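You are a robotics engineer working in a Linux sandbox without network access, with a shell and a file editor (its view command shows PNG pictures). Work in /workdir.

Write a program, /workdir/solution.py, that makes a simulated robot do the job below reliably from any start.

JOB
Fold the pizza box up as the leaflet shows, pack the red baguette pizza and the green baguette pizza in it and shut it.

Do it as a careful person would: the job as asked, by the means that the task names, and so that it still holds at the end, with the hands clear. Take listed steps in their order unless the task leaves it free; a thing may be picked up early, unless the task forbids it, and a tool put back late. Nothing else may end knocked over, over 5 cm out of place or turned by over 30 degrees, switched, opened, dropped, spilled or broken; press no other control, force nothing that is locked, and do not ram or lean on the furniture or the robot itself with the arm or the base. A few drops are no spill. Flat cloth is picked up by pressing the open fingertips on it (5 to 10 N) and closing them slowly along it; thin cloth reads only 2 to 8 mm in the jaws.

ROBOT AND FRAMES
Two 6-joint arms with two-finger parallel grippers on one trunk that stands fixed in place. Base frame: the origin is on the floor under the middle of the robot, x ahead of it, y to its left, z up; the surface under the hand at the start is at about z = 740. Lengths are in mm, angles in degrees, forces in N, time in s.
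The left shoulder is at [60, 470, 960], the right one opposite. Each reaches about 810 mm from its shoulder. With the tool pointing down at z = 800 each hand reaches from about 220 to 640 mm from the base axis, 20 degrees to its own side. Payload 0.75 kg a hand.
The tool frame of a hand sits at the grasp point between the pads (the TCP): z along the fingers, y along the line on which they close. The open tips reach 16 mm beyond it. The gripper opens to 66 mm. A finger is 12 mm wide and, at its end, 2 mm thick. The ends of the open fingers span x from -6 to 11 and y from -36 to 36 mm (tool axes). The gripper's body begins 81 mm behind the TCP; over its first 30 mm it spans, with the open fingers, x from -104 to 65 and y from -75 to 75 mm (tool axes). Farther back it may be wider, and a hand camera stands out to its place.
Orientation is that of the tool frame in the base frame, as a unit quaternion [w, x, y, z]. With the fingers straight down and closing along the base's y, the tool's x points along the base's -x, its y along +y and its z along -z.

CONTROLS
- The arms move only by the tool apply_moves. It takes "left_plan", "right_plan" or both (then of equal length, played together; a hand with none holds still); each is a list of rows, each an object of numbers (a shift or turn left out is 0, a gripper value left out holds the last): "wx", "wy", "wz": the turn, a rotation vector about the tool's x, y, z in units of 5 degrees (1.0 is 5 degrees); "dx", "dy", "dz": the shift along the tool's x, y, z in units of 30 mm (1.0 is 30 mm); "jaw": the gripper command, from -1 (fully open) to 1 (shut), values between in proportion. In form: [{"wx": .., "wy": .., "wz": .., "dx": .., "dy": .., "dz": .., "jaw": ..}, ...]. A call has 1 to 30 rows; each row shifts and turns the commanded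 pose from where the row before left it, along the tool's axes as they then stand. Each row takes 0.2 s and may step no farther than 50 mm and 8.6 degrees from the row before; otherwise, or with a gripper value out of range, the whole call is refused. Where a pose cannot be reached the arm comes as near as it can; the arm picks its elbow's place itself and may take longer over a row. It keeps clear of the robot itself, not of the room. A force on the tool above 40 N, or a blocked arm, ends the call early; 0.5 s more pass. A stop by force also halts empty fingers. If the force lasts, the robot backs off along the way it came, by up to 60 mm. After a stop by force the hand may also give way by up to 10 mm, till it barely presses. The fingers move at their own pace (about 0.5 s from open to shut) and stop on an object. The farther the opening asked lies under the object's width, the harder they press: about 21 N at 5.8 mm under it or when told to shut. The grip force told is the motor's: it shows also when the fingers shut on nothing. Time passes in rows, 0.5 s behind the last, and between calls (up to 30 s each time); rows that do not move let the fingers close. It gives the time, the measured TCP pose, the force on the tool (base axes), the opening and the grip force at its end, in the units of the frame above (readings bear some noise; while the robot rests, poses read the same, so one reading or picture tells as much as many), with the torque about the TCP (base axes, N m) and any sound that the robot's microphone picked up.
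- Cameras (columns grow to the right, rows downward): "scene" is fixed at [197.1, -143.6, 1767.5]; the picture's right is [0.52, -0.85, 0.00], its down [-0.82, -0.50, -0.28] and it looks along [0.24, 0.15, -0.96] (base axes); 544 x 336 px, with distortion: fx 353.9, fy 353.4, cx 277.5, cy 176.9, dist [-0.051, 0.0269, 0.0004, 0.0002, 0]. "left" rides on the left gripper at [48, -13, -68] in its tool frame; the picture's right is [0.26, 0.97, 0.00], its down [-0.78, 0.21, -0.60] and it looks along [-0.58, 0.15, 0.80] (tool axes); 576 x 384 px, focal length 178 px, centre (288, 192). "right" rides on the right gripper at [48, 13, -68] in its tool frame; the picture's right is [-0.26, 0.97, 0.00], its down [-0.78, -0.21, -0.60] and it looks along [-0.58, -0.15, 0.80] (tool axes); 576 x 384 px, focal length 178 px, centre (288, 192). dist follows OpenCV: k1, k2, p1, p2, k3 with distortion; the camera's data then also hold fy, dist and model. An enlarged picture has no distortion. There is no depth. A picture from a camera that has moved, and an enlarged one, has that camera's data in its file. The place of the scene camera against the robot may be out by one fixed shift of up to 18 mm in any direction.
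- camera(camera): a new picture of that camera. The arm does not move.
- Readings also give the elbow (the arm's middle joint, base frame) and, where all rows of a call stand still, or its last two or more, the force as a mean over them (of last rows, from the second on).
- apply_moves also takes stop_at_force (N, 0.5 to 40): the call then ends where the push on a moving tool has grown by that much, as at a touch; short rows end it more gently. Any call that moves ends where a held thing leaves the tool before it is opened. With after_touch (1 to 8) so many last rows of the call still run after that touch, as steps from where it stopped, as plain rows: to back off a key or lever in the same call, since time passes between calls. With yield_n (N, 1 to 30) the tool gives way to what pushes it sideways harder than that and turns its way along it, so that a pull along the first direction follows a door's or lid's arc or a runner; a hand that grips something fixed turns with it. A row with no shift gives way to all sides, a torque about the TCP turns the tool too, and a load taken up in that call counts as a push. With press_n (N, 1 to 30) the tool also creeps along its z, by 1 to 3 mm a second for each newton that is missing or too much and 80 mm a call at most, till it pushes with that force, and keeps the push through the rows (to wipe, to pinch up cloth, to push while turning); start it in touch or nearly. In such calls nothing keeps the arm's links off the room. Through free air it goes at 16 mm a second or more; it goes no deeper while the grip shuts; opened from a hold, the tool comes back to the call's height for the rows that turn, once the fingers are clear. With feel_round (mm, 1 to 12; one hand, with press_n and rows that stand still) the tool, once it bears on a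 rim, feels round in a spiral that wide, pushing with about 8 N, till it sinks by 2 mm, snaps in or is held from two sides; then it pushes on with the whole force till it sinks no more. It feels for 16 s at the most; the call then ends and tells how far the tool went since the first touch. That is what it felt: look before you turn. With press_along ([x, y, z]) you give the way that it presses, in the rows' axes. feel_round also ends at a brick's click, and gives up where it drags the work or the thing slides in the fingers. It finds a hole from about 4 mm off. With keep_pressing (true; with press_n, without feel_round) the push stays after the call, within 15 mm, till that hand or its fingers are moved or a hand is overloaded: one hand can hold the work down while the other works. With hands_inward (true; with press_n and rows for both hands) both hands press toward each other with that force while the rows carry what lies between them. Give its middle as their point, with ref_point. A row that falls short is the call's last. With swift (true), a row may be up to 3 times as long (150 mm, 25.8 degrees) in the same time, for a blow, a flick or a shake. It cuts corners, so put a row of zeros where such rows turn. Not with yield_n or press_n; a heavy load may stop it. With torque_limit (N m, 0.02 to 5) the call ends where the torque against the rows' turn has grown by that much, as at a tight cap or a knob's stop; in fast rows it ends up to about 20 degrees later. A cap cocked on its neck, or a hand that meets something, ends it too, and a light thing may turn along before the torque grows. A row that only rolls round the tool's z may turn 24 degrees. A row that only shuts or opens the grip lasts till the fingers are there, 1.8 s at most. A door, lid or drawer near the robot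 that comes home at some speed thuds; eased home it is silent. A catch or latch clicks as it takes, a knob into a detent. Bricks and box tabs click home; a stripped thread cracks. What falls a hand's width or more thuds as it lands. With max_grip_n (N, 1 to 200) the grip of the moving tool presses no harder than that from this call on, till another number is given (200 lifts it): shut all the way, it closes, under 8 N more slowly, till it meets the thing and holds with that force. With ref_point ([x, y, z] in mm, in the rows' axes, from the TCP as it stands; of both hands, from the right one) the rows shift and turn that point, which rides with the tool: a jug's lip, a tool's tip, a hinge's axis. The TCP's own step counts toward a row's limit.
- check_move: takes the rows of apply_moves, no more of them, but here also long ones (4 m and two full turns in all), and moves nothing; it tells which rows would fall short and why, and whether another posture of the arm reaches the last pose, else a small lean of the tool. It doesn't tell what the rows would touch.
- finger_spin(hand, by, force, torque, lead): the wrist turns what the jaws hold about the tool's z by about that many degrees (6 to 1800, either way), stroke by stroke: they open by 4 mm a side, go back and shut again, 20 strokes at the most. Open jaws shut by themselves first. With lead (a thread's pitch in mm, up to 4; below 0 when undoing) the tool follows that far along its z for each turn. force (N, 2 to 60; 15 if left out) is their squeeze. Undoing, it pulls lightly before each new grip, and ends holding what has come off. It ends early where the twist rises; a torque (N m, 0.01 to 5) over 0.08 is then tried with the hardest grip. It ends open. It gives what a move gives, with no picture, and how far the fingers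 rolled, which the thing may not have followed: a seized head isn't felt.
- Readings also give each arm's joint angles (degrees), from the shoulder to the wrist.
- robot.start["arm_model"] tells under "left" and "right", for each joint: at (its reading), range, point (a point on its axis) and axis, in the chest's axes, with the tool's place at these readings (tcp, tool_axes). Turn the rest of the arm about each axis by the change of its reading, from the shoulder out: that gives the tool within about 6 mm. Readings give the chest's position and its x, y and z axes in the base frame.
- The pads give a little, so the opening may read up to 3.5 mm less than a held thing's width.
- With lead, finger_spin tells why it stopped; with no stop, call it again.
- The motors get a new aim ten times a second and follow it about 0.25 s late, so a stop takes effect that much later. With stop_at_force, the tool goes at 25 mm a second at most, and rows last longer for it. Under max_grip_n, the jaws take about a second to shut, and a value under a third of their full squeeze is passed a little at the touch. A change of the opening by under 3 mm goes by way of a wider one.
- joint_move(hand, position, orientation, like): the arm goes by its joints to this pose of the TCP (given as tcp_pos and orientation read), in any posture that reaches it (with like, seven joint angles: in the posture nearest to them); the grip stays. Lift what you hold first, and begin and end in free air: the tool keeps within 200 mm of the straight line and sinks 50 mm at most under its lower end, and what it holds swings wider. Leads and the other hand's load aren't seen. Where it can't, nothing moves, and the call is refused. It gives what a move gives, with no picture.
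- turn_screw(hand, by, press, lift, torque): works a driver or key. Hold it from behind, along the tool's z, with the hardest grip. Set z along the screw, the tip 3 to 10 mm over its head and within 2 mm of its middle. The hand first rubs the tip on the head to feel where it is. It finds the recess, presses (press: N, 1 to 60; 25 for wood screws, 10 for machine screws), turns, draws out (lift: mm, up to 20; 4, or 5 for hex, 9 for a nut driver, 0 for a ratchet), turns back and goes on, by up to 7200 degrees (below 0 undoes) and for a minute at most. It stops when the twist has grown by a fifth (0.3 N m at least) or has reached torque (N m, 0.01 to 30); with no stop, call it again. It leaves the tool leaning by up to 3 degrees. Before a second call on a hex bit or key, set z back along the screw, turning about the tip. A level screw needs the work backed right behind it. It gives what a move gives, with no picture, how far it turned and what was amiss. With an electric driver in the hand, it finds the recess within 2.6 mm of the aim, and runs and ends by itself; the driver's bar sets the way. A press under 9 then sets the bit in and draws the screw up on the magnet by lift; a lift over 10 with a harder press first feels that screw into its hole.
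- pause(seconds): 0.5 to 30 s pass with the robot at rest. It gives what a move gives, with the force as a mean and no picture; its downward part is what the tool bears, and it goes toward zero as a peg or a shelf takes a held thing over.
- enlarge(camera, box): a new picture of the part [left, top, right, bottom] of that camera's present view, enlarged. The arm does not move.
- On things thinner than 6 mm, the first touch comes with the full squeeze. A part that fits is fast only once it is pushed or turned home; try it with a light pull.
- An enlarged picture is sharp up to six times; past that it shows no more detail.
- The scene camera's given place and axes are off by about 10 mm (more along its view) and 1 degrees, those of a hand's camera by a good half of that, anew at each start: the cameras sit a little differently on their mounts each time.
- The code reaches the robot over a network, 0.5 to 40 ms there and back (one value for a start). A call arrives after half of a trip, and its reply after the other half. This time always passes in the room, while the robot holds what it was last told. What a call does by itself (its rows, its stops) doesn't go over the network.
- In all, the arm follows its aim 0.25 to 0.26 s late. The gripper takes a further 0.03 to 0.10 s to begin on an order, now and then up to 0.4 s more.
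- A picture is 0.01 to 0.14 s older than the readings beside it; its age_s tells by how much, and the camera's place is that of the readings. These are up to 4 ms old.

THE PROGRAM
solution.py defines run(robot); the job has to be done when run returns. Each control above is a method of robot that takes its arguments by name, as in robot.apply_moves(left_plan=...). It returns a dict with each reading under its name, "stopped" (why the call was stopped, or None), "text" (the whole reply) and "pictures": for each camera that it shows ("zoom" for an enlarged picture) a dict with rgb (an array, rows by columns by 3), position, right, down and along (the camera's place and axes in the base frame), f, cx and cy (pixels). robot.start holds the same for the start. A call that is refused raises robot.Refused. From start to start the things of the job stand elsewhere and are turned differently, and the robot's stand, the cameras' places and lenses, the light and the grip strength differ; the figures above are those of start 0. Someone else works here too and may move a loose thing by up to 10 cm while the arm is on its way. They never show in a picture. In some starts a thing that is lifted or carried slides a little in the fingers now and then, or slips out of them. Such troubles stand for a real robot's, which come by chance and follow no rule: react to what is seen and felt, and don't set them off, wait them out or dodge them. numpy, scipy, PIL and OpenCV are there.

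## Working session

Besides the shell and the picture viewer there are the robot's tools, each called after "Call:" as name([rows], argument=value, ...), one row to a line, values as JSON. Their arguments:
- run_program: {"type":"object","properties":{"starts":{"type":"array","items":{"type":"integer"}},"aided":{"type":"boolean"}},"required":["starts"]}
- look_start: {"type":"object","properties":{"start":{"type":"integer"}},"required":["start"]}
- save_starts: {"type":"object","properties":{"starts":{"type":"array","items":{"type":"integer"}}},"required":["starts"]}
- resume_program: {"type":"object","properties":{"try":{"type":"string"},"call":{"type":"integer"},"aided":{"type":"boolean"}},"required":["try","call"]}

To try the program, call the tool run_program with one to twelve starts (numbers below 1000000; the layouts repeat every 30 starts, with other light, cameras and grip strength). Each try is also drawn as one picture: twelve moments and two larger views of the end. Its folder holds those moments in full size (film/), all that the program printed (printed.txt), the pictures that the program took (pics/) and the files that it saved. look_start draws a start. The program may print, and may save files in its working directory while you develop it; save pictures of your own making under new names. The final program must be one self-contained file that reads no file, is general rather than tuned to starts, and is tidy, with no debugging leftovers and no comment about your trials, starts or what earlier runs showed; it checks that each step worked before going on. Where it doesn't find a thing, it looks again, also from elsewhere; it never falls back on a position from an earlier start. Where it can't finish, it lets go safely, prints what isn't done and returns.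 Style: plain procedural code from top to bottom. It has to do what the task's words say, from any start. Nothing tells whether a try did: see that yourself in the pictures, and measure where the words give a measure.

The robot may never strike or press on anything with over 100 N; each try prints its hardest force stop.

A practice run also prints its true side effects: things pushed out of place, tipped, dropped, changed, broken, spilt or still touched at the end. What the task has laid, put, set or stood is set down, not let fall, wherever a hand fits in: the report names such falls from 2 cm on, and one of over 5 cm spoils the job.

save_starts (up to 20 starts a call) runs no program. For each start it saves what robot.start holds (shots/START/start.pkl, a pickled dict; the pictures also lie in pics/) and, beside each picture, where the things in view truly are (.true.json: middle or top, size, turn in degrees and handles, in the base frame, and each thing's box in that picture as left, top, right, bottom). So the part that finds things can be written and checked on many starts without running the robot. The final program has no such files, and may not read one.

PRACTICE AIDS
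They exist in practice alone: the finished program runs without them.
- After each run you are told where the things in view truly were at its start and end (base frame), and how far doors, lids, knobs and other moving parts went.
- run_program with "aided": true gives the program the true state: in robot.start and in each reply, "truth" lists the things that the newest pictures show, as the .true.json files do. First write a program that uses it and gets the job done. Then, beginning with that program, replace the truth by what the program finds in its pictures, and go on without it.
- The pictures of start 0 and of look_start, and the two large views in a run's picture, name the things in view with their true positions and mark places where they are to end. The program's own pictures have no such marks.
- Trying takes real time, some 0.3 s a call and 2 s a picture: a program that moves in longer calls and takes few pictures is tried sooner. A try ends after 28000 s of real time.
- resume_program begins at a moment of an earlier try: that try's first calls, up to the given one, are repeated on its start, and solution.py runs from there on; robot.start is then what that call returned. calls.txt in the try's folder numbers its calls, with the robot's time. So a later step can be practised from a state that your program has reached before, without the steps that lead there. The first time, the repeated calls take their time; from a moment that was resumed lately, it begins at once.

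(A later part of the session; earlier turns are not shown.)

```bash
cd /workdir; cat w/core.py
```

```text
import re
from itertools import product

import cv2
import numpy as np
from scipy.optimize import least_squares
from scipy.spatial.distance import cdist
from scipy.spatial.transform import Rotation

HANDS = ('left', 'right')
SIGN = {'left': -1.0, 'right': 1.0}
TABLE = 740.0
CARD = 2.8
S = {}      # the robot, its last reply and what is known of the things
ARM = {}    # for each hand: calibration, wanted joint angles, last command


class Trouble(Exception):
    """A step that cannot be finished."""


# ---------------------------------------------------------------- geometry

def vec(*x):
    return np.array(x, float)


UP = vec(0, 0, 1)


def unit(v):
    return np.asarray(v, float) / np.linalg.norm(v)


def sin(deg):
    return np.sin(np.radians(deg))


def cos(deg):
    return np.cos(np.radians(deg))


def rot_x(a):
    c, s = cos(a), sin(a)
    return np.array([[1, 0, 0], [0, c, -s], [0, s, c]])


def rot_y(a):
    c, s = cos(a), sin(a)
    return np.array([[c, 0, s], [0, 1, 0], [-s, 0, c]])


def rot_z(a):
    c, s = cos(a), sin(a)
    return np.array([[c, -s, 0], [s, c, 0], [0, 0, 1]])


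def turn(w):
    """The matrix of a rotation vector in degrees."""
    return cv2.Rodrigues(np.radians(np.asarray(w, float)))[0]


def turn_of(R):
    return np.degrees(Rotation.from_matrix(R).as_rotvec())


def axes(z, y):
    """Tool axes with the fingers along z, closing as nearly along y as they can."""
    z = unit(z)
    y = unit(y - z * np.dot(y, z))
    return np.c_[np.cross(y, z), y, z]


def between(a, b, t):
    return a[0] + (b[0] - a[0]) * t, a[1] @ turn(turn_of(a[1].T @ b[1]) * t)


# ---------------------------------------------------------------- arm model

LIMITS = np.array([[-175, 175], [-104, 70], [18, 178], [-175, 175], [-105, 126], [-175, 175]], float)
DEADBAND = vec(0.25, 0.56, 0.47, 0.15, 0.12, 0.38)     # degrees lost to friction
STIFFNESS = vec(79, 246, 240, 54, 86, 17)              # N m / rad
HAND_LENGTH = 199.7


def shoulder(h):
    return vec(60, -470 * SIGN[h], 960)


def chain(root, q):
    """TCP, tool axes, elbow and wrist for six joint angles."""
    upper = rot_z(q[0]) @ rot_y(q[1])
    elbow = root + upper @ vec(60, 0, 300)
    fore = upper @ rot_y(q[2])
    wrist = elbow + fore[:, 2] * 300
    R = fore @ rot_z(q[3]) @ rot_y(q[4]) @ rot_z(q[5])
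    return wrist + R[:, 2] * HAND_LENGTH, R, elbow, wrist


def solve_chain(root, pose, near):
    """Joint angles for a pose and the margin to the nearest limit (negative: out of reach)."""
    d = pose[0] - pose[1][:, 2] * HAND_LENGTH - root
    r, far, upper = np.hypot(d[0], d[1]), np.linalg.norm(d), np.hypot(60, 300)
    bend = np.arccos(np.clip((far ** 2 - upper ** 2 - 300 ** 2) / (600 * upper), -1, 1))
    crank = np.arctan2(60, 300)
    lift = np.arctan2(r, d[2]) - np.arctan2(300 * np.sin(bend), upper + 300 * np.cos(bend)) - crank
    arm = np.degrees([np.arctan2(d[1], d[0]), lift, bend + crank])
    M = (rot_z(arm[0]) @ rot_y(arm[1] + arm[2])).T @ pose[1]
    options = [np.r_[arm, np.degrees([np.arctan2(s * M[1, 2], s * M[0, 2]), s * np.arccos(np.clip(M[2, 2], -1, 1)),
                                      np.arctan2(s * M[2, 1], -s * M[2, 0])])] for s in (1, -1)]
    room = lambda q: np.minimum(q - LIMITS[:, 0], LIMITS[:, 1] - q)
    q = min(options, key=lambda q: np.abs(q - near).sum() + 20 * np.maximum(8 - room(q)[3:], 0).sum())
    return np.clip(q, *LIMITS.T), min(np.delete(room(q), 2).min(), (upper + 299 - far) / 2)


def pose_of(h, q):
    return chain(ARM[h]['root'], q)[:2]


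def joints_for(h, pose, near=None):
    return solve_chain(ARM[h]['root'], pose, ARM[h]['q'] if near is None else near)


def read_pose(h):
    w, x, y, z = S['reply'][h + '_orientation']
    return vec(*S['reply'][h + '_tcp_pos']), Rotation.from_quat([x, y, z, w]).as_matrix()


def read_joints(h):
    j, s = S['reply'][h + '_joint angles'], SIGN[h]
    return vec(s * j[0], j[1], j[3], s * j[4], j[5], s * j[6])


def motor_joints(h):
    """The motors' angles, refined by the pose reading where the wrist allows it."""
    coarse = read_joints(h)
    fine = solve_chain(shoulder(h), read_pose(h), coarse)[0]
    return fine if np.abs(fine - coarse).max() < 1 else coarse


def true_pose(h):
    return pose_of(h, motor_joints(h) + ARM[h]['offset'])


def tip_now(h):
    p, R = true_pose(h)
    return p + R @ ARM[h]['tip']


def force(h):
    return vec(*S['reply'][h + '_ft_force'])


def torque(h):
    return vec(*S['reply'][h + '_wrist_torque']) * 1000


def give(h, q, push):
    """How far the joints give way (degrees) to the arm's weight and to a push of the tip."""
    root = ARM[h]['root']
    p, R, elbow, wrist = chain(root, q)
    fore = rot_z(q[0]) @ rot_y(q[1] + q[2])
    across = rot_z(q[0])[:, 1]
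    spin = np.array([UP, across, across, fore[:, 2], fore @ rot_z(q[3])[:, 1], R[:, 2]])
    origin = np.array([root, root, elbow, wrist, wrist, wrist])
    moment = lambda point, f: (np.cross(point - origin, f) * spin).sum(1)
    sag = moment(wrist + R[:, 2] * 90, -UP) * vec(0, 0.95 / 400, 0.55 / 300, 0.65 / 90, 0.35 / 90, 0)
    return sag - np.degrees(moment(p + R @ ARM[h]['tip'], push) / 1000 / STIFFNESS)


# ---------------------------------------------------------------- motion
# A way is a list of (joint angles, opening in mm or None, push of the tip in N or None).

def command(h, q, push):
    """The pose to command so that the soft arm really gets to q and pushes as asked."""
    a = ARM[h]
    a['lead'] = np.clip(a['lead'] + 4 * (q - a['q']), -DEADBAND, DEADBAND)
    a['q'] = q
    if push is not None:
        a['push'] = np.asarray(push, float)
    return chain(shoulder(h), q - a['offset'] + a['lead'] + a['bias'] - give(h, q, a['push']))[:2]


def rows_for(h, way):
    """The rows that play a way, and the hand's state after each."""
    rows, states = [], []
    for q, opening, push in way:
        a, b = ARM[h]['sent'], command(h, q, push)
        size = max(np.linalg.norm(b[0] - a[0]) / 48, np.linalg.norm(turn_of(a[1].T @ b[1])) / 8.3)
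        b = ARM[h]['sent'] = between(a, b, 1 / size) if size > 1 else b
        shift, w = a[1].T @ (b[0] - a[0]) / 30, turn_of(a[1].T @ b[1]) / 5
        row = dict(zip(('dx', 'dy', 'dz', 'wx', 'wy', 'wz'), map(float, np.r_[shift, w])))
        if opening is not None:
            row['jaw'] = float(np.clip(1 - opening / 33, -1, 1))
        rows.append(row)
        states.append(dict(ARM[h]))
    return rows, states


def resend(h):
    """Makes the robot's commanded pose the one noted here, by a joint move."""
    pose, q, s = ARM[h]['sent'], motor_joints(h), SIGN[h]
    x, y, z, w = Rotation.from_matrix(pose[1]).as_quat()
    S['reply'] = S['robot'].joint_move(hand=h, position=pose[0].tolist(), orientation=[float(v) for v in (w, x, y, z)],
                                       like=[float(v) for v in (s * q[0], q[1], 0, q[2], s * q[3], q[4], s * q[5])])


def anchor(h):
    """Starts afresh from where the hand is."""
    ARM[h].update(q=motor_joints(h) + ARM[h]['offset'], lead=np.zeros(6), bias=np.zeros(6), extra=np.zeros(3))
    ARM[h]['sent'] = command(h, ARM[h]['q'], np.zeros(3))
    resend(h)


def go(left=None, right=None, carrying=False, **options):
    """Plays the ways together. Card that slides out from between the fingers is no reason to stop."""
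    ways = {h: list(w) for h, w in (('left', left), ('right', right)) if w}
    count, done = max(map(len, ways.values())), 0
    for way in ways.values():
        way += [(way[-1][0], None, None)] * (count - len(way))
    while done < count:
        plans = {h: rows_for(h, way[done:done + 30]) for h, way in ways.items()}
        S['reply'] = S['robot'].apply_moves(**{h + '_plan': plans[h][0] for h in ways}, **options)
        hear()
        stop = S['reply']['stopped'] or ''
        if 'left the tool' in stop and not carrying:
            row = min(int(re.search(r'\d+|$', stop).group() or 30), 30, count - done)
            for h in ways:
                ARM[h].update(plans[h][1][row - 1])
                resend(h)
            done += row
        elif stop or 'short by' in S['reply']['text']:
            for h in HANDS:
                anchor(h)
            raise Trouble(f"the arm stopped: {stop or 'it fell short'}")
        else:
            done += 30


def hear():
    pass


def swing(h, *stops, opening=None):
    """A way through the stops that is straight in joint space."""
    way = []
    for q0, q1 in zip((ARM[h]['q'],) + stops, stops):
        n = int(np.abs(q1 - q0).max() / 9) + 1
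        while True:
            qs = np.linspace(q0, q1, n + 1)
            poses = [pose_of(h, q) for q in qs]
            if all(np.linalg.norm(a[0] - b[0]) < 32 and np.linalg.norm(turn_of(a[1].T @ b[1])) < 6
                   for a, b in zip(poses, poses[1:])):
                break
            n += 1 + n // 8
        way += [(q, opening, None) for q in qs[1:]]
    return way


def line(h, pose, opening=None, push=None, rows=1, after=None):
    """A straight way to the pose, over which the push changes evenly. It may go on from the end of another way."""
    q, _, old = after[-1] if after else (ARM[h]['q'], None, ARM[h]['push'])
    new = old if push is None else np.asarray(push, float)
    start, way = pose_of(h, q), list(after or [])
    size = max(np.linalg.norm(pose[0] - start[0]) / 28, np.linalg.norm(turn_of(start[1].T @ pose[1])) / 5.5,
               np.linalg.norm(new - old) / 9)
    n = max(rows, int(np.ceil(size)))
    for k in range(1, n + 1):
        q, margin = joints_for(h, between(start, pose, k / n), q)
        if margin < -8:
            raise Trouble(f'the {h} hand cannot reach {np.round(pose[0])}')
        way.append((q, opening, old + (new - old) * k / n))
    return way


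def wanted(h):
    return pose_of(h, ARM[h]['q'])


def move(h, *poses, opening=None, push=None, rows=1, **options):
    way = None
    for pose in poses:
        way = line(h, pose, opening, push, rows, way)
    go(**{h: way}, **options)


def shift(h, by, **how):
    p, R = wanted(h)
    move(h, (p + by, R), **how)


def at_tip(h, point, R):
    return point - R @ ARM[h]['tip'], R


def trim(h):
    """Learns what is left of the tracking error, in free air."""
    a = ARM[h]
    a['bias'] = np.clip(a['bias'] + a['q'] - a['offset'] - motor_joints(h), -1.5, 1.5)


def begin(robot):
    S.update(robot=robot, reply=robot.start, fold=dict.fromkeys(PANELS, 0.0), things=np.zeros((0, 4)))
    for h in HANDS:
        ARM[h] = dict(root=shoulder(h), offset=np.zeros(6), tip=vec(1, 0, 16))
        anchor(h)


def park_joints(h):
    return joints_for(h, (vec(330, -430 * SIGN[h], 1000), axes(-UP, vec(0, 1, 0))), np.zeros(6))[0]


# ---------------------------------------------------------------- the blank
# Box frame: u across the blank, v along it toward the lid, z up from the table.

HALF_OUTLINE = [
    (0, -207), (34, -207), (34, -209.8), (68, -209.8), (68, -207), (86, -207), (89, -156.6), (89, -150),
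    (92.3, -150), (92.3, -96), (95.2, -96), (95.2, -153), (133, -153), (143, -133), (143, -93.3), (144.7, -93.3),
    (144.7, 93.3), (143, 93.3), (143, 133), (133, 153), (95.2, 153), (95.2, 96), (92, 96), (92, 149.7),
    (87.2, 149.7), (87.2, 156), (98, 159), (106, 165), (114, 174), (123, 188), (132.8, 206), (132.8, 309.5),
    (87.2, 327), (87.2, 333), (83, 333.5), (71, 378.5), (0, 378.5)]
SLOT = [(32, -92.3), (32, -87.5), (69, -87.5), (69, -92.3), (32, -92.3)]


def blank_edges():
    """Points on the flat blank's edges, their outward normals, and whether they border a narrow cut."""
    points, normals, narrow = [], [], []
    for polygon in (HALF_OUTLINE, SLOT):
        for a, b in zip(np.array(polygon, float), np.array(polygon[1:], float)):
            length = np.linalg.norm(b - a)
            t = (b - a) / length
            for s in np.arange(4, length - 3, 6):
                for side in (1, -1):
                    points.append((side * (a + t * s)[0], (a + t * s)[1], CARD))
                    normals.append((side * t[1], -t[0], 0))
                    narrow.append(polygon is SLOT or (a[0] == b[0] and 91 < a[0] < 96))
    return np.array(points), np.array(normals), np.array(narrow)


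def box_point(u, v, z):
    return S['box'][0] + S['box'][1] @ vec(u, v, z)


def box_dir(u, v, z):
    return S['box'][1] @ vec(u, v, z)


def in_box(point):
    return (point - S['box'][0]) @ S['box'][1]


def box_pose(x):
    return vec(x[0], x[1], TABLE), rot_z(x[2])


def box_numbers():
    return vec(*S['box'][0][:2], np.degrees(np.arctan2(S['box'][1][1, 0], S['box'][1][0, 0])))


# ---------------------------------------------------------------- pictures

def picture(camera):
    """A new picture, with the place of its camera as well as it is known."""
    reply = S['robot'].camera(camera=camera)
    seen(reply)
    pic = dict(reply['pictures'][camera])
    pic['smooth'] = cv2.GaussianBlur(pic['rgb'].astype(np.float32), (0, 0), 0.7)
    u, _, vt = np.linalg.svd(np.array([pic['right'], pic['down'], pic['along']], float).T)
    pic['eye'] = vec(*pic['position']), u @ vt
    if camera in HANDS:
        pic['hand'], pic['joints'] = camera, motor_joints(camera)
        p, R = read_pose(camera)
        mount = ARM[camera].setdefault('mount', (R.T @ (pic['eye'][0] - p), R.T @ pic['eye'][1]))
        pic['eye'] = ride(true_pose(camera), mount)
    return pic


def seen(reply):
    pass


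def ride(a, b):
    """The pose b, given in the frame a."""
    return a[0] + a[1] @ b[0], a[1] @ b[1]


def inverse(a):
    return -a[1].T @ a[0], a[1].T


def nudged(a, x):
    return a[0] + x[:3], turn(x[3:6]) @ a[1]


def project(pic, eye, points):
    """Pixels of the points and their depths."""
    q = (points - eye[0]) @ eye[1]
    depth = np.maximum(q[:, 2], 1e-3)
    x, y = q[:, 0] / depth, q[:, 1] / depth
    if pic.get('dist') is not None:
        k1, k2, p1, p2, k3 = pic['dist']
        r2 = np.minimum(x * x + y * y, 1.5)
        g = 1 + k1 * r2 + k2 * r2 ** 2 + k3 * r2 ** 3
        x, y = x * g + 2 * p1 * x * y + p2 * (r2 + 2 * x * x), y * g + p1 * (r2 + 2 * y * y) + 2 * p2 * x * y
    return np.c_[pic['f'] * x + pic['cx'] - 0.5, pic.get('fy', pic['f']) * y + pic['cy'] - 0.5], q[:, 2]


MAP_X, MAP_Y, MAP_STEP = 100.0, -700.0, 4.0


def from_above(pic, z=TABLE):
    """The picture laid out on a level plane: rows along x, columns along y. Black where nothing is seen."""
    x, y = np.meshgrid(np.arange(MAP_X, 860, MAP_STEP), np.arange(MAP_Y, 860, MAP_STEP), indexing='ij')
    uv, depth = project(pic, pic['eye'], np.c_[x.ravel(), y.ravel(), np.full(x.size, z)])
    uv[depth < 20] = -99
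    uv = np.clip(uv, -99, 9999).reshape(*x.shape, 2).astype(np.float32)
    return cv2.remap(pic['smooth'], uv[..., 0], uv[..., 1], cv2.INTER_LINEAR)


def spot_blank(pic):
    """Rough x, y and turn of the flat blank, and how well it matches (1 at best)."""
    top = from_above(pic)
    bright = top.max(2) > 70
    paleness = top[..., 2] / np.maximum(top[..., 0], 1)
    card = np.where(bright, np.clip((paleness - 0.83) / 0.08, -1, 1), 0).astype(np.float32)
    card = np.pad(card, 100)
    outline = np.array(HALF_OUTLINE + [(-u, v) for u, v in HALF_OUTLINE[::-1]])
    best = (-1, None)
    for yaw in range(-60, 61, 3):
        inside = np.zeros((221, 221), np.uint8)
        cv2.fillPoly(inside, [np.int32(np.round(outline @ rot_z(yaw)[:2, :2].T / MAP_STEP + 110))[:, ::-1]], 1)
        disc = cv2.getStructuringElement(cv2.MORPH_ELLIPSE, (13, 13))
        rim = inside - cv2.erode(inside, disc)
        template = (0.3 * inside + rim - (cv2.dilate(inside, disc) - inside)).astype(np.float32)
        match = cv2.matchTemplate(card, template, cv2.TM_CCORR) / np.abs(template).sum()
        i, j = np.unravel_index(match.argmax(), match.shape)
        if match[i, j] > best[0]:
            best = match[i, j], vec(MAP_X + (i + 10) * MAP_STEP, MAP_Y + (j + 10) * MAP_STEP, yaw)
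    return best[1], best[0]


def find_edges(pic, eye, points, normals, radius):
    """Looks across each model edge for the step from card to something darker."""
    uv, depth = project(pic, eye, points)
    along = project(pic, eye, points + np.cross(normals, UP))[0] - uv
    across = np.c_[along[:, 1], -along[:, 0]]
    across /= np.linalg.norm(across, axis=1)[:, None] + 1e-9
    scale = (across * (project(pic, eye, points + normals)[0] - uv)).sum(1)
    across *= np.sign(scale)[:, None]
    s = np.arange(-radius - 2, radius + 2.01, 0.5)
    grid = np.clip(uv[:, None] + s[None, :, None] * across[:, None], -99, 9999).astype(np.float32)
    colour = cv2.remap(pic['smooth'], grid[..., 0], grid[..., 1], cv2.INTER_LINEAR, borderMode=cv2.BORDER_REPLICATE)
    fall, inner, s = colour[:, 3:-5, 2] - colour[:, 5:-3, 2], colour[:, :-8], s[4:-4]
    score = fall * (inner[..., 2] > 80) * (inner[..., 2] > 0.85 * inner[..., 0]) * (1 - 0.4 * np.abs(s) / radius)
    k, i = np.arange(len(uv)), score.argmax(1).clip(1, len(s) - 2)
    a, b, c = fall[k, i - 1], fall[k, i], fall[k, i + 1]
    off = s[i] + np.clip(0.25 * (a - c) / np.minimum(a - 2 * b + c, -1e-6), -0.5, 0.5)
    height, width = pic['smooth'].shape[:2]
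    found = (depth > 25) & (uv > 3).all(1) & (uv < (width - 4, height - 4)).all(1)
    found &= (score[k, i] > 7) & (np.abs(off) < radius - 0.6)
    return found, uv + across * off[:, None], across, np.abs(scale)


def misfit(pic, eye, match):
    points, pixels, across = match
    return ((project(pic, eye, points)[0] - pixels) * across).sum(1)


def match_blank(pic, box):
    """Fits the camera's pose to the flat blank. Gives that pose in the box frame and the edges that agree."""
    points, normals, narrow = blank_edges()
    start, x = ride(inverse(box), pic['eye']), np.zeros(6)
    for radius in (24, 16, 10, 6, 4, 2.5, 2.5):
        found, pixels, across, scale = find_edges(pic, nudged(start, x), points, normals, radius)
        found &= ~narrow | ((radius < 5) & (scale > 1))
        match = points[found], pixels[found], across[found]
        x = least_squares(lambda x: np.r_[misfit(pic, nudged(start, x), match) * 8 / radius, x[:3] / 20, x[3:] / 5],
                          x, loss='cauchy').x
    good = np.abs(misfit(pic, nudged(start, x), match)) < 1
    return nudged(start, x), tuple(m[good] for m in match)


# ---------------------------------------------------------------- calibration

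def body_corners(pose):
    return np.array([(x, y, -81) for x in (-104, 65) for y in (-75, 75)]) @ pose[1].T + pose[0]


def viewpoints(h, pic, count):
    """Postures, as unlike each other as can be, from which the hand's camera sees much of the blank's edge."""
    rng = np.random.default_rng(0)
    edge = blank_edges()[0][::4] @ S['box'][1].T + S['box'][0]
    options = []
    for _ in range(6000):
        z = rot_z(rng.uniform(0, 360)) @ rot_y(rng.uniform(0, 50)) @ -UP
        pose = (vec(rng.uniform(260, 500), S['box'][0][1] + rng.uniform(-220, 220), rng.uniform(830, 950)),
                axes(z, rot_z(rng.uniform(0, 360))[:, 0]))
        corners, eye = body_corners(pose), ride(pose, ARM[h]['mount'])
        if corners[:, 2].min() < 850 or corners[:, 0].max() > 570 or corners[:, 0].min() < 200 or eye[1][2, 2] > -0.65:
            continue
        q, margin = joints_for(h, pose, np.zeros(6))
        uv, depth = project(pic, eye, edge)
        free = (depth > 50) & (np.abs(uv[:, 0] - 288) < 280) & (uv[:, 1] > 5)
        free &= (uv[:, 1] < 130) | ((np.abs(uv[:, 0] - 288) < 60) & (uv[:, 1] < 380))
        if margin > 10 and abs(q[3]) < 80 and q[4] > 20 and abs(q[5]) < 150 and free.mean() > 0.3:
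            options.append(q)
    weight = vec(2, 1, 1, 1.5, 1.5, 0.6)
    chosen = options[:1]
    while len(chosen) < min(count, len(options)):
        chosen.append(max(options, key=lambda q: min(np.linalg.norm((q - c) * weight) for c in chosen)))
    return sorted(chosen, key=lambda q: q[5] * SIGN[h])


def adjust(pictures):
    """Joint offsets, shoulder places, camera mounts and the blank's pose that explain all the pictures."""
    first = box_numbers()
    spread = np.r_[30, 30, 10, np.tile([1.5] * 3 + [2.5] * 3 + [3] * 3 + [6] * 3 + [0.6] * 3, 2)]

    def parts(x, h):
        y = x[3 + 15 * HANDS.index(h):][:15]
        return y[:6], shoulder(h) + y[6:9], nudged(ARM[h]['mount'], y[9:])

    def errors(x, pic):
        offset, root, mount = parts(x, pic['hand'])
        eye = ride(chain(root, pic['joints'] + offset), mount)
        return misfit(pic, ride(inverse(box_pose(first + x[:3])), eye), pic['match'])

    x = np.zeros(len(spread))
    for softness in (4, 0.7):
        x = least_squares(lambda x: np.concatenate([errors(x, p) / softness for p in pictures] + [3 * x / spread]),
                          x, loss='soft_l1', x_scale=spread, max_nfev=15).x
    return {h: parts(x, h) for h in HANDS}, first + x[:3], [np.median(np.abs(errors(x, p))) for p in pictures]


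def calibrate():
    go(left=swing('left', park_joints('left'), opening=66), right=swing('right', park_joints('right'), opening=66))
    rough, _ = spot_blank(picture('scene'))
    S['box'] = box_pose(rough)
    pictures = []
    for h in HANDS:
        for q in viewpoints(h, picture(h), 9):
            go(**{h: swing(h, q) + [(q, None, None)]})
            pic = picture(h)
            guesses = [box_numbers() + (dx, dy, 0) for dx, dy in ((0, 0), (30, 0), (-30, 0), (0, 30), (0, -30))]
            eye, pic['match'] = max((match_blank(pic, box_pose(g)) for g in guesses), key=lambda t: len(t[1][0]))
            if len(pic['match'][0]) > 70:
                pictures.append(pic)
        go(**{h: swing(h, park_joints(h))})
    arms, box, errors = adjust(pictures)
    print('calibration', [len(p['match'][0]) for p in pictures], np.round(errors, 2), rough, box)
    S['box'] = box_pose(box)
    for h in HANDS:
        ARM[h]['offset'], ARM[h]['root'], ARM[h]['mount'] = arms[h]
        ARM[h]['q'] = ARM[h]['q'] + ARM[h]['offset']
```

```bash
cd /workdir; cat w/model.py; cat w/dev.py
```

```text
# ---------------------------------------------------------------- the box's panels

def mirrored(half):
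    return half + [(-u, v) for u, v in half[::-1]]


def make_panels():
    """For each panel: its parent, the middle of its crease, the way it lies from there, and its flat outline."""
    panels = {
        'base': (None, None, None, mirrored([(91.5, -96.5), (91.5, 96.5)])),
        'front wall': ('base', (0, -96.5), (0, -1), mirrored([(92.3, -150), (92.3, -96.5)])),
        'wall top': ('front wall', (0, -150), (0, -1), mirrored([(89, -156.6), (89, -150)])),
        'inner wall': ('wall top', (0, -156.6), (0, -1), mirrored(HALF_OUTLINE[1:7])),
        'back wall': ('base', (0, 96.5), (0, 1), mirrored([(92, 96.5), (92, 149.7)])),
        'lid': ('back wall', (0, 149.7), (0, 1), mirrored([(87.2, 149.7), (87.2, 333)])),
        'flap': ('lid', (0, 333), (0, 1), mirrored([(83, 333), (71, 378.5)]))}
    side = [(91.5, -93.3), (144.7, -93.3), (144.7, 93.3), (91.5, 93.3)]
    ear = [(143, 93.3), (143, 133), (133, 153), (95.2, 153), (95.2, 93.3)]
    for s, where in ((-1, 'near'), (1, 'far')):
        panels[where + ' side'] = 'base', (s * 91.5, 0), (s, 0), [(s * u, v) for u, v in side[::s]]
        panels[where + ' wing'] = 'lid', (s * 87.2, 250), (s, 0), [(s * u, v) for u, v in HALF_OUTLINE[25:33][::s]]
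        for f, end in ((-1, ' front ear'), (1, ' back ear')):
            panels[where + end] = where + ' side', (s * 119, f * 93.3), (0, f), [(s * u, f * v) for u, v in ear[::s * f]]
    return panels


PANELS = make_panels()


def family(name):
    """A panel and those that hang on it."""
    return [name] + [n for child in PANELS if PANELS[child][0] == name for n in family(child)]


def crease_frame(name, fold=None):
    """At the middle of a crease: x the way the panel would lie unfolded, z out of the parent's inner face."""
    parent, point, out, _ = PANELS[name]
    return ride(panel_pose(parent, fold), (vec(*point, CARD / 2), np.c_[vec(*out, 0), vec(-out[1], out[0], 0), UP]))


def panel_pose(name, fold=None):
    """Where a panel's flat coordinates lie now, or would lie with some folds changed."""
    parent, point, out, _ = PANELS[name]
    if parent is None:
        return S['box']
    R = turn(vec(out[1], -out[0], 0) * {**S['fold'], **(fold or {})}[name])
    point = vec(*point, CARD / 2)
    return ride(panel_pose(parent, fold), (point - R @ point, R))


def carried(pose, points):
    return np.asarray(points, float) @ pose[1].T + pose[0]


def panel_dots(name, step=10):
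    """Points all over a flat panel."""
    outline = np.float32(PANELS[name][3])
    low, high = outline.min(0), outline.max(0)
    us, vs = (np.linspace(a, b, int((b - a) / step) + 2) for a, b in zip(low, high))
    return np.array([(u, v, CARD / 2) for u in us for v in vs if cv2.pointPolygonTest(outline, (u, v), True) > -1])


DOTS = {name: panel_dots(name) for name in PANELS}


# ---------------------------------------------------------------- room to move in
# Hands, arms and obstacles are sets of balls: rows of x, y, z and radius.

FINGER = [(1.5, 1, 11, 5), (1, 5, -4, 10), (-7, 10, -22, 11), (9, 10, -22, 11), (-14, 16, -50, 15), (14, 16, -50, 15)]
PALM = ([(x, y, -86, 14) for x in (-6, 6) for y in (-62, -40, -20, 0, 20, 40, 62)]
        + [(x, y, z, 2) for x in (-17, 17) for y in (-74, 74) for z in (-74, -98)]
        + [(-5, 0, -118, 36), (-80, 0, -120, 26), (-100, 0, -122, 26), (0, 0, -165, 36)])
FINGERS = 2 * len(FINGER)


def balls(h, q, opening):
    p, R, elbow, wrist = chain(ARM[h]['root'], q)
    hand = np.array([(x, s * (opening / 2 + y), z, r) for s in (1, -1) for x, y, z, r in FINGER]
                    + PALM + [(52, 13 * SIGN[h], -86, 15)])
    hand[:, :3] = carried((p, R), hand[:, :3])
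    return np.r_[hand, np.c_[np.linspace(wrist, elbow, 6), np.full(6, 42)]]


def balls_now(h):
    return balls(h, ARM[h]['q'], S['reply'][h + '_opening'])


def other(h):
    return HANDS[1 - HANDS.index(h)]


def gap(a, b):
    return (cdist(a[:, :3], b[:, :3]) - a[:, 3:] - b[:, 3]).min()


def panel_balls(names, fold=None):
    dots = np.concatenate([carried(panel_pose(n, fold), DOTS[n]) for n in names])
    dots = dots[dots[:, 2] > TABLE + 4]
    return np.c_[dots, np.full(len(dots), 2)]


def obstacles(without=()):
    """The box, less some panels, and the other things on the table."""
    return np.r_[panel_balls([n for n in PANELS if n == 'base' or n not in without]), S['things']]


def room(body, things):
    """How far balls are from the table, the robot's own plinth and the things."""
    x, _, z, r = body.T
    plinth = np.hypot(np.maximum(x - 178, 0), np.maximum(z - 840, 0)) - r
    return min((z - r - TABLE).min(), plinth.min(), gap(body, things))


def rate(h, plan, things, spared):
    """Ease (about 12 at best, under 0 if impossible), swept balls and first joint angles of a plan.

    A plan is a list of (pose, opening). The arm must stay clear of the things, the fingers only of the spared ones."""
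    steps = plan[:1]
    for (a, _), (b, opening) in zip(plan, plan[1:]):
        n = int(max(np.linalg.norm(b[0] - a[0]) / 70, np.linalg.norm(turn_of(a[1].T @ b[1])) / 20)) + 1
        steps += [(between(a, b, k / n), opening) for k in range(1, n + 1)]
    q, ease, swept, qs = vec(0, 0, 90, 0, 60, 0), 12, [], []
    for pose, opening in steps:
        q, margin = joints_for(h, pose, q)
        ease = min(ease, margin, abs(q[4]) - 8, 60 - np.abs(q - qs[-1]).max() if qs else 12)
        if ease < 0:
            return ease - 100, None, None
        qs.append(q)
        swept.append(balls(h, q, opening))
    ease = min(ease, room(np.concatenate([body[FINGERS:] for body in swept]), things) + 2,
               gap(np.concatenate([body[:FINGERS] for body in swept]), spared) + 4)
    return ease, np.concatenate(swept), qs[0]


def ranked(options, moving=(), touched=()):
    """Options are (hand, cost, plan, anything). Gives (merit, option, balls, joint angles), the best first."""
    found, things, spared = [], obstacles(moving), obstacles((*moving, *touched))
    for option in options:
        ease, swept, q = rate(option[0], option[2], things, spared)
        if ease > 0:
            found.append((ease - option[1], option, swept, q))
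    return sorted(found, key=lambda entry: -entry[0])


def choose(options, moving, touched=()):
    found = ranked(options, moving, touched)
    if not found:
        raise Trouble(f'no hand can get at the {moving[0]}')
    return found[0]


def travel(h, goal, opening):
    """Brings the hand to the goal's joint angles, round the box, the things and the other arm."""
    things, start = np.r_[obstacles(), balls_now(other(h))], ARM[h]['q']
    free = lambda q: min(room(balls(h, q, o), things) for o in (opening, S['reply'][h + '_opening']))

    def raised(q, rise):
        p, R = pose_of(h, q)
        higher, margin = joints_for(h, (p + UP * rise, R), q)
        return [higher] if rise and margin > 2 and np.abs(higher - q).max() < 60 else []

    enough, best = min(25, free(start) - 1, free(goal) - 1), None
    for middle in ([], [park_joints(h)]):
        for rise in (0, 60, 130, 220):
            way = swing(h, *raised(start, rise), *middle, *raised(goal, rise), goal, opening=opening)
            least = min(free(q) for q, _, _ in way)
            if best is None or (best[0] < enough and least > best[0]):
                best = least, way
            if best[0] >= enough:
                break
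        if best[0] >= enough:
            break
    if best[0] < min(enough, 5):
        raise Trouble(f'the {h} hand finds no free way')
    go(**{h: best[1] + [(goal, None, None)]})


def park(*hands):
    for h in hands or sorted(HANDS, key=lambda h: -wanted(h)[0][2]):
        if np.abs(ARM[h]['q'] - park_joints(h)).max() > 1:
            ARM[h]['bias'] = np.zeros(6)
            travel(h, park_joints(h), 66)


def placed(frame, point, R, y=0):
    """The pose with axes R that has the lowest end of the fingers, y from their middle, at a point. All in a frame."""
    R = frame[1] @ R
    tip = vec(1.5 - 5.5 * np.clip(6 * R[2, 0], -1, 1), y, 16)
    return carried(frame, point) - R @ tip, R


def moved(pose, by):
    return pose[0] + by, pose[1]


def jaws_along_x(roll, lean, flip):
    """Fingers down and closing along x (the tool's y is flip * x), leaning about x, then rolled toward -x."""
    return rot_y(-roll) @ rot_x(lean) @ axes(-UP, vec(flip, 0, 0))


# ================================================================ DEV ONLY
import pickle, os, base64, zlib, traceback
np.set_printoptions(precision=1,suppress=True,linewidth=200)
TRUE={'near side':'left side','far side':'right side','near front ear':'left front ear','far front ear':'right front ear','near back ear':'left back ear','far back ear':'right back ear','front wall':'front wall','wall top':'wall top','inner wall':'inner wall','back wall':'back wall','lid':'lid','near wing':'left lid wing','far wing':'right lid wing','flap':'lid flap'}
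SHORT=dict(zip(TRUE,'ns fs nfe ffe nbe fbe F T I B lid nw fw flap'.split()))
D={'calls':0,'watch':0}
class Counted:
    def __init__(s,r): s.r=r; s.start=r.start; s.Refused=r.Refused
    def __getattr__(s,n):
        f=getattr(s.r,n)
        def g(**k):
            r=f(**k); D['calls']+=1; D['time']=r.get('time_s',D.get('time')); return r
        return g
def seen(reply):
    if 'truth' in reply:
        t=reply['truth']; t=t['things'] if isinstance(t,dict) else t
        D.setdefault('T',{}).update({x['name']:x for x in t}); D['fresh']={x['name'] for x in t}
_hear=hear
def hear():
    _hear(); r=S['reply']; seen(r)
    D.setdefault('log',[]).append(({h:(ARM[h]['q'],ARM[h]['push'],ARM[h]['tip'],ARM[h]['sent']) for h in HANDS},{k:v for k,v in r.items() if k not in ('pictures','truth')},S.get('box')))
    for l in r['text'].split('\n'):
        if not l.startswith(('left_','right_','time_s','chest')) and l.strip() and any(w in l for w in ('short','sound','click','hear','thud')): print('   TEXT',r['time_s'],l[:160])
    if r['stopped']: print('   STOP',r['time_s'],r['stopped'][:90])
def fb(h): return (force(h)@S['box'][1]).round(0).astype(int).tolist()
def tb(h): return in_box(tip_now(h))
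def zoom(at=None,size=240):
    sc=D.get('sc') or S['robot'].camera(camera='scene')['pictures']['scene']; D['sc']={k:v for k,v in sc.items() if k!='rgb'}
    eye=(vec(*sc['position']),np.array([sc['right'],sc['down'],sc['along']]).T); at=box_point(0,60,20) if at is None else at
    c,d=project(sc,eye,at[None]); c=c[0]; w=size*sc['f']/d[0]*1.6
    r=S['robot'].enlarge(camera='scene',box=[int(x) for x in (max(0,c[0]-w),max(0,c[1]-w*.62),min(544,c[0]+w),min(336,c[1]+w*.62))]); seen(r); return r
def truth_text(changed=False):
    if 'T' not in D: return ''
    T=D['T']; b=T.get('pizza box',{}); o=[]; last=D.setdefault('shown',{})
    for n,t in TRUE.items():
        k='pizza box '+t
        if k in T and (abs(T[k]['now']-last.get(n,0))>1.5 if changed else abs(T[k]['now'])>1.5): o.append(f"{SHORT[n]}={T[k]['now']:.0f}{'' if k in D['fresh'] else '?'}"); last[n]=T[k]['now']
    return ('' if changed else f"{[int(x) for x in b.get('centre',[])]} {b.get('yaw')} ")+(f"t{b.get('tilt')} " if b.get('tilt') else '')+' '.join(o)
def ints(x): return ','.join(str(int(round(v))) for v in x)
def watch(h,tag=''):
    if not D['watch']: return
    if D['watch']>1: zoom(tip_now(h),170)
    seen(S['reply'])
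    e=in_box(wanted(h)[0])-in_box(true_pose(h)[0])
    print(' ',h[0],tag if isinstance(tag,str) else round(tag),ints(tb(h)),'e',ints(e),'f',ints(fb(h)),'o',ints((S['reply'][h+'_opening'],S['reply'][h+'_finger_force'])),truth_text(True))
def true_box():
    T=D['T']; b=T['pizza box']; a=[];w=[]
    for n in ('front wall','back wall','near side','far side'):
        k='pizza box '+TRUE[n]
        if k in D['fresh'] and k in T:
            x=T[k]['axis']; d=PANELS[n][2]; a.append(np.degrees(np.arctan2(x[1],x[0])-np.arctan2(-d[0],d[1])))
            p=np.array(T[k]['pivot'][:2])-b['centre'][:2]; a.append(np.degrees(np.arctan2(p[1],p[0])-np.arctan2(d[1],d[0])))
    y=b['yaw']+np.mean([0]+[(x-b['yaw']+180)%360-180 for x in a])
    return vec(b['centre'][0],b['centre'][1],y)
def truth_look(tag=''):
    fresh=set()
    if tag!='start': seen(S['reply']); fresh=set(D['fresh'])
    park(); r=zoom(); D['fresh']|=fresh
    if 'delta' not in D: D['delta']=box_numbers()-true_box(); D['delta'][2]=0; print('delta',D['delta'])
    S['box']=box_pose(true_box()+D['delta'])
    for n,t in TRUE.items():
        if 'pizza box '+t in D['fresh']: S['fold'][n]=D['T']['pizza box '+t]['now']
    things=[]
    for n in ('red baguette pizza','green baguette pizza'):
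        t=D['T'].get(n)
        if t: things+=[np.r_[vec(*t['centre'])+rot_z(t['yaw'])@vec(0,y,-8),22] for y in (-55,-25,0,25,55)]
    S['things']=np.array(things+[(625+.58*z,y,740+z,30) for y in range(-30,420,40) for z in range(0,270,35)])
    D['looks']=D.get('looks',0)+1
    print('LOOK',tag,D['calls'],truth_text())
def look(): truth_look()
def checkpoint(i):
    S['reply']=S['robot'].pause(seconds=0.5)
    st=({k:v for k,v in S.items() if k not in ('robot','reply')},ARM,{k:v for k,v in D.items() if k!='log'},i)
    open(f"ck_{D['calls']}.txt",'w').write(base64.b64encode(zlib.compress(pickle.dumps(st))).decode()); print(f"[ck {i} call {D['calls']}]",end=' ')
def setup(robot):
    """calibrate, or take the cached calibration of this start"""
    begin(robot); seen(robot.start); key=tuple(robot.start['left_tcp_pos'])
    if key in CACHE:
        x=np.array(CACHE[key]); S['box']=box_pose(x[:3])
        for i,h in enumerate(HANDS):
            y=x[3+15*i:][:15]; ARM[h].update(offset=y[:6],root=y[6:9],mount=(y[9:12],turn(y[12:15])),q=ARM[h]['q']+y[:6])
        go(left=swing('left',park_joints('left'),opening=66),right=swing('right',park_joints('right'),opening=66))
    else:
        calibrate()
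        x=np.concatenate([box_numbers()]+[np.r_[ARM[h]['offset'],ARM[h]['root'],ARM[h]['mount'][0],turn_of(ARM[h]['mount'][1])] for h in HANDS])
        open('cache.txt','w').write(f'{key}:{np.round(x,3).tolist()},\n')
def run(robot):
    robot=Counted(robot); i=0
    try:
        if robot.start['time_s']>0:
            s,a,d,i=pickle.loads(zlib.decompress(base64.b64decode(CK))); S.update(s,robot=robot,reply=robot.start); ARM.update(a); D.update(d)
        else: setup(robot); truth_look('start')
        for k,(name,step,w) in list(enumerate(STEPS))[i:]:
            if k>i or i==0: checkpoint(k)
            D['watch']=w; print('STEP',name); n=D.get('looks',0); step()
            if D.get('looks',0)==n: look()
        checkpoint(len(STEPS))
    except Exception as e:
        print('EXC',repr(e),[(f.name,f.lineno) for f in traceback.extract_tb(e.__traceback__)][1:])
        try: zoom(); print(truth_text())
        except Exception: pass
    finally: pickle.dump(D.get('log'),open('log.pkl','wb'))
```

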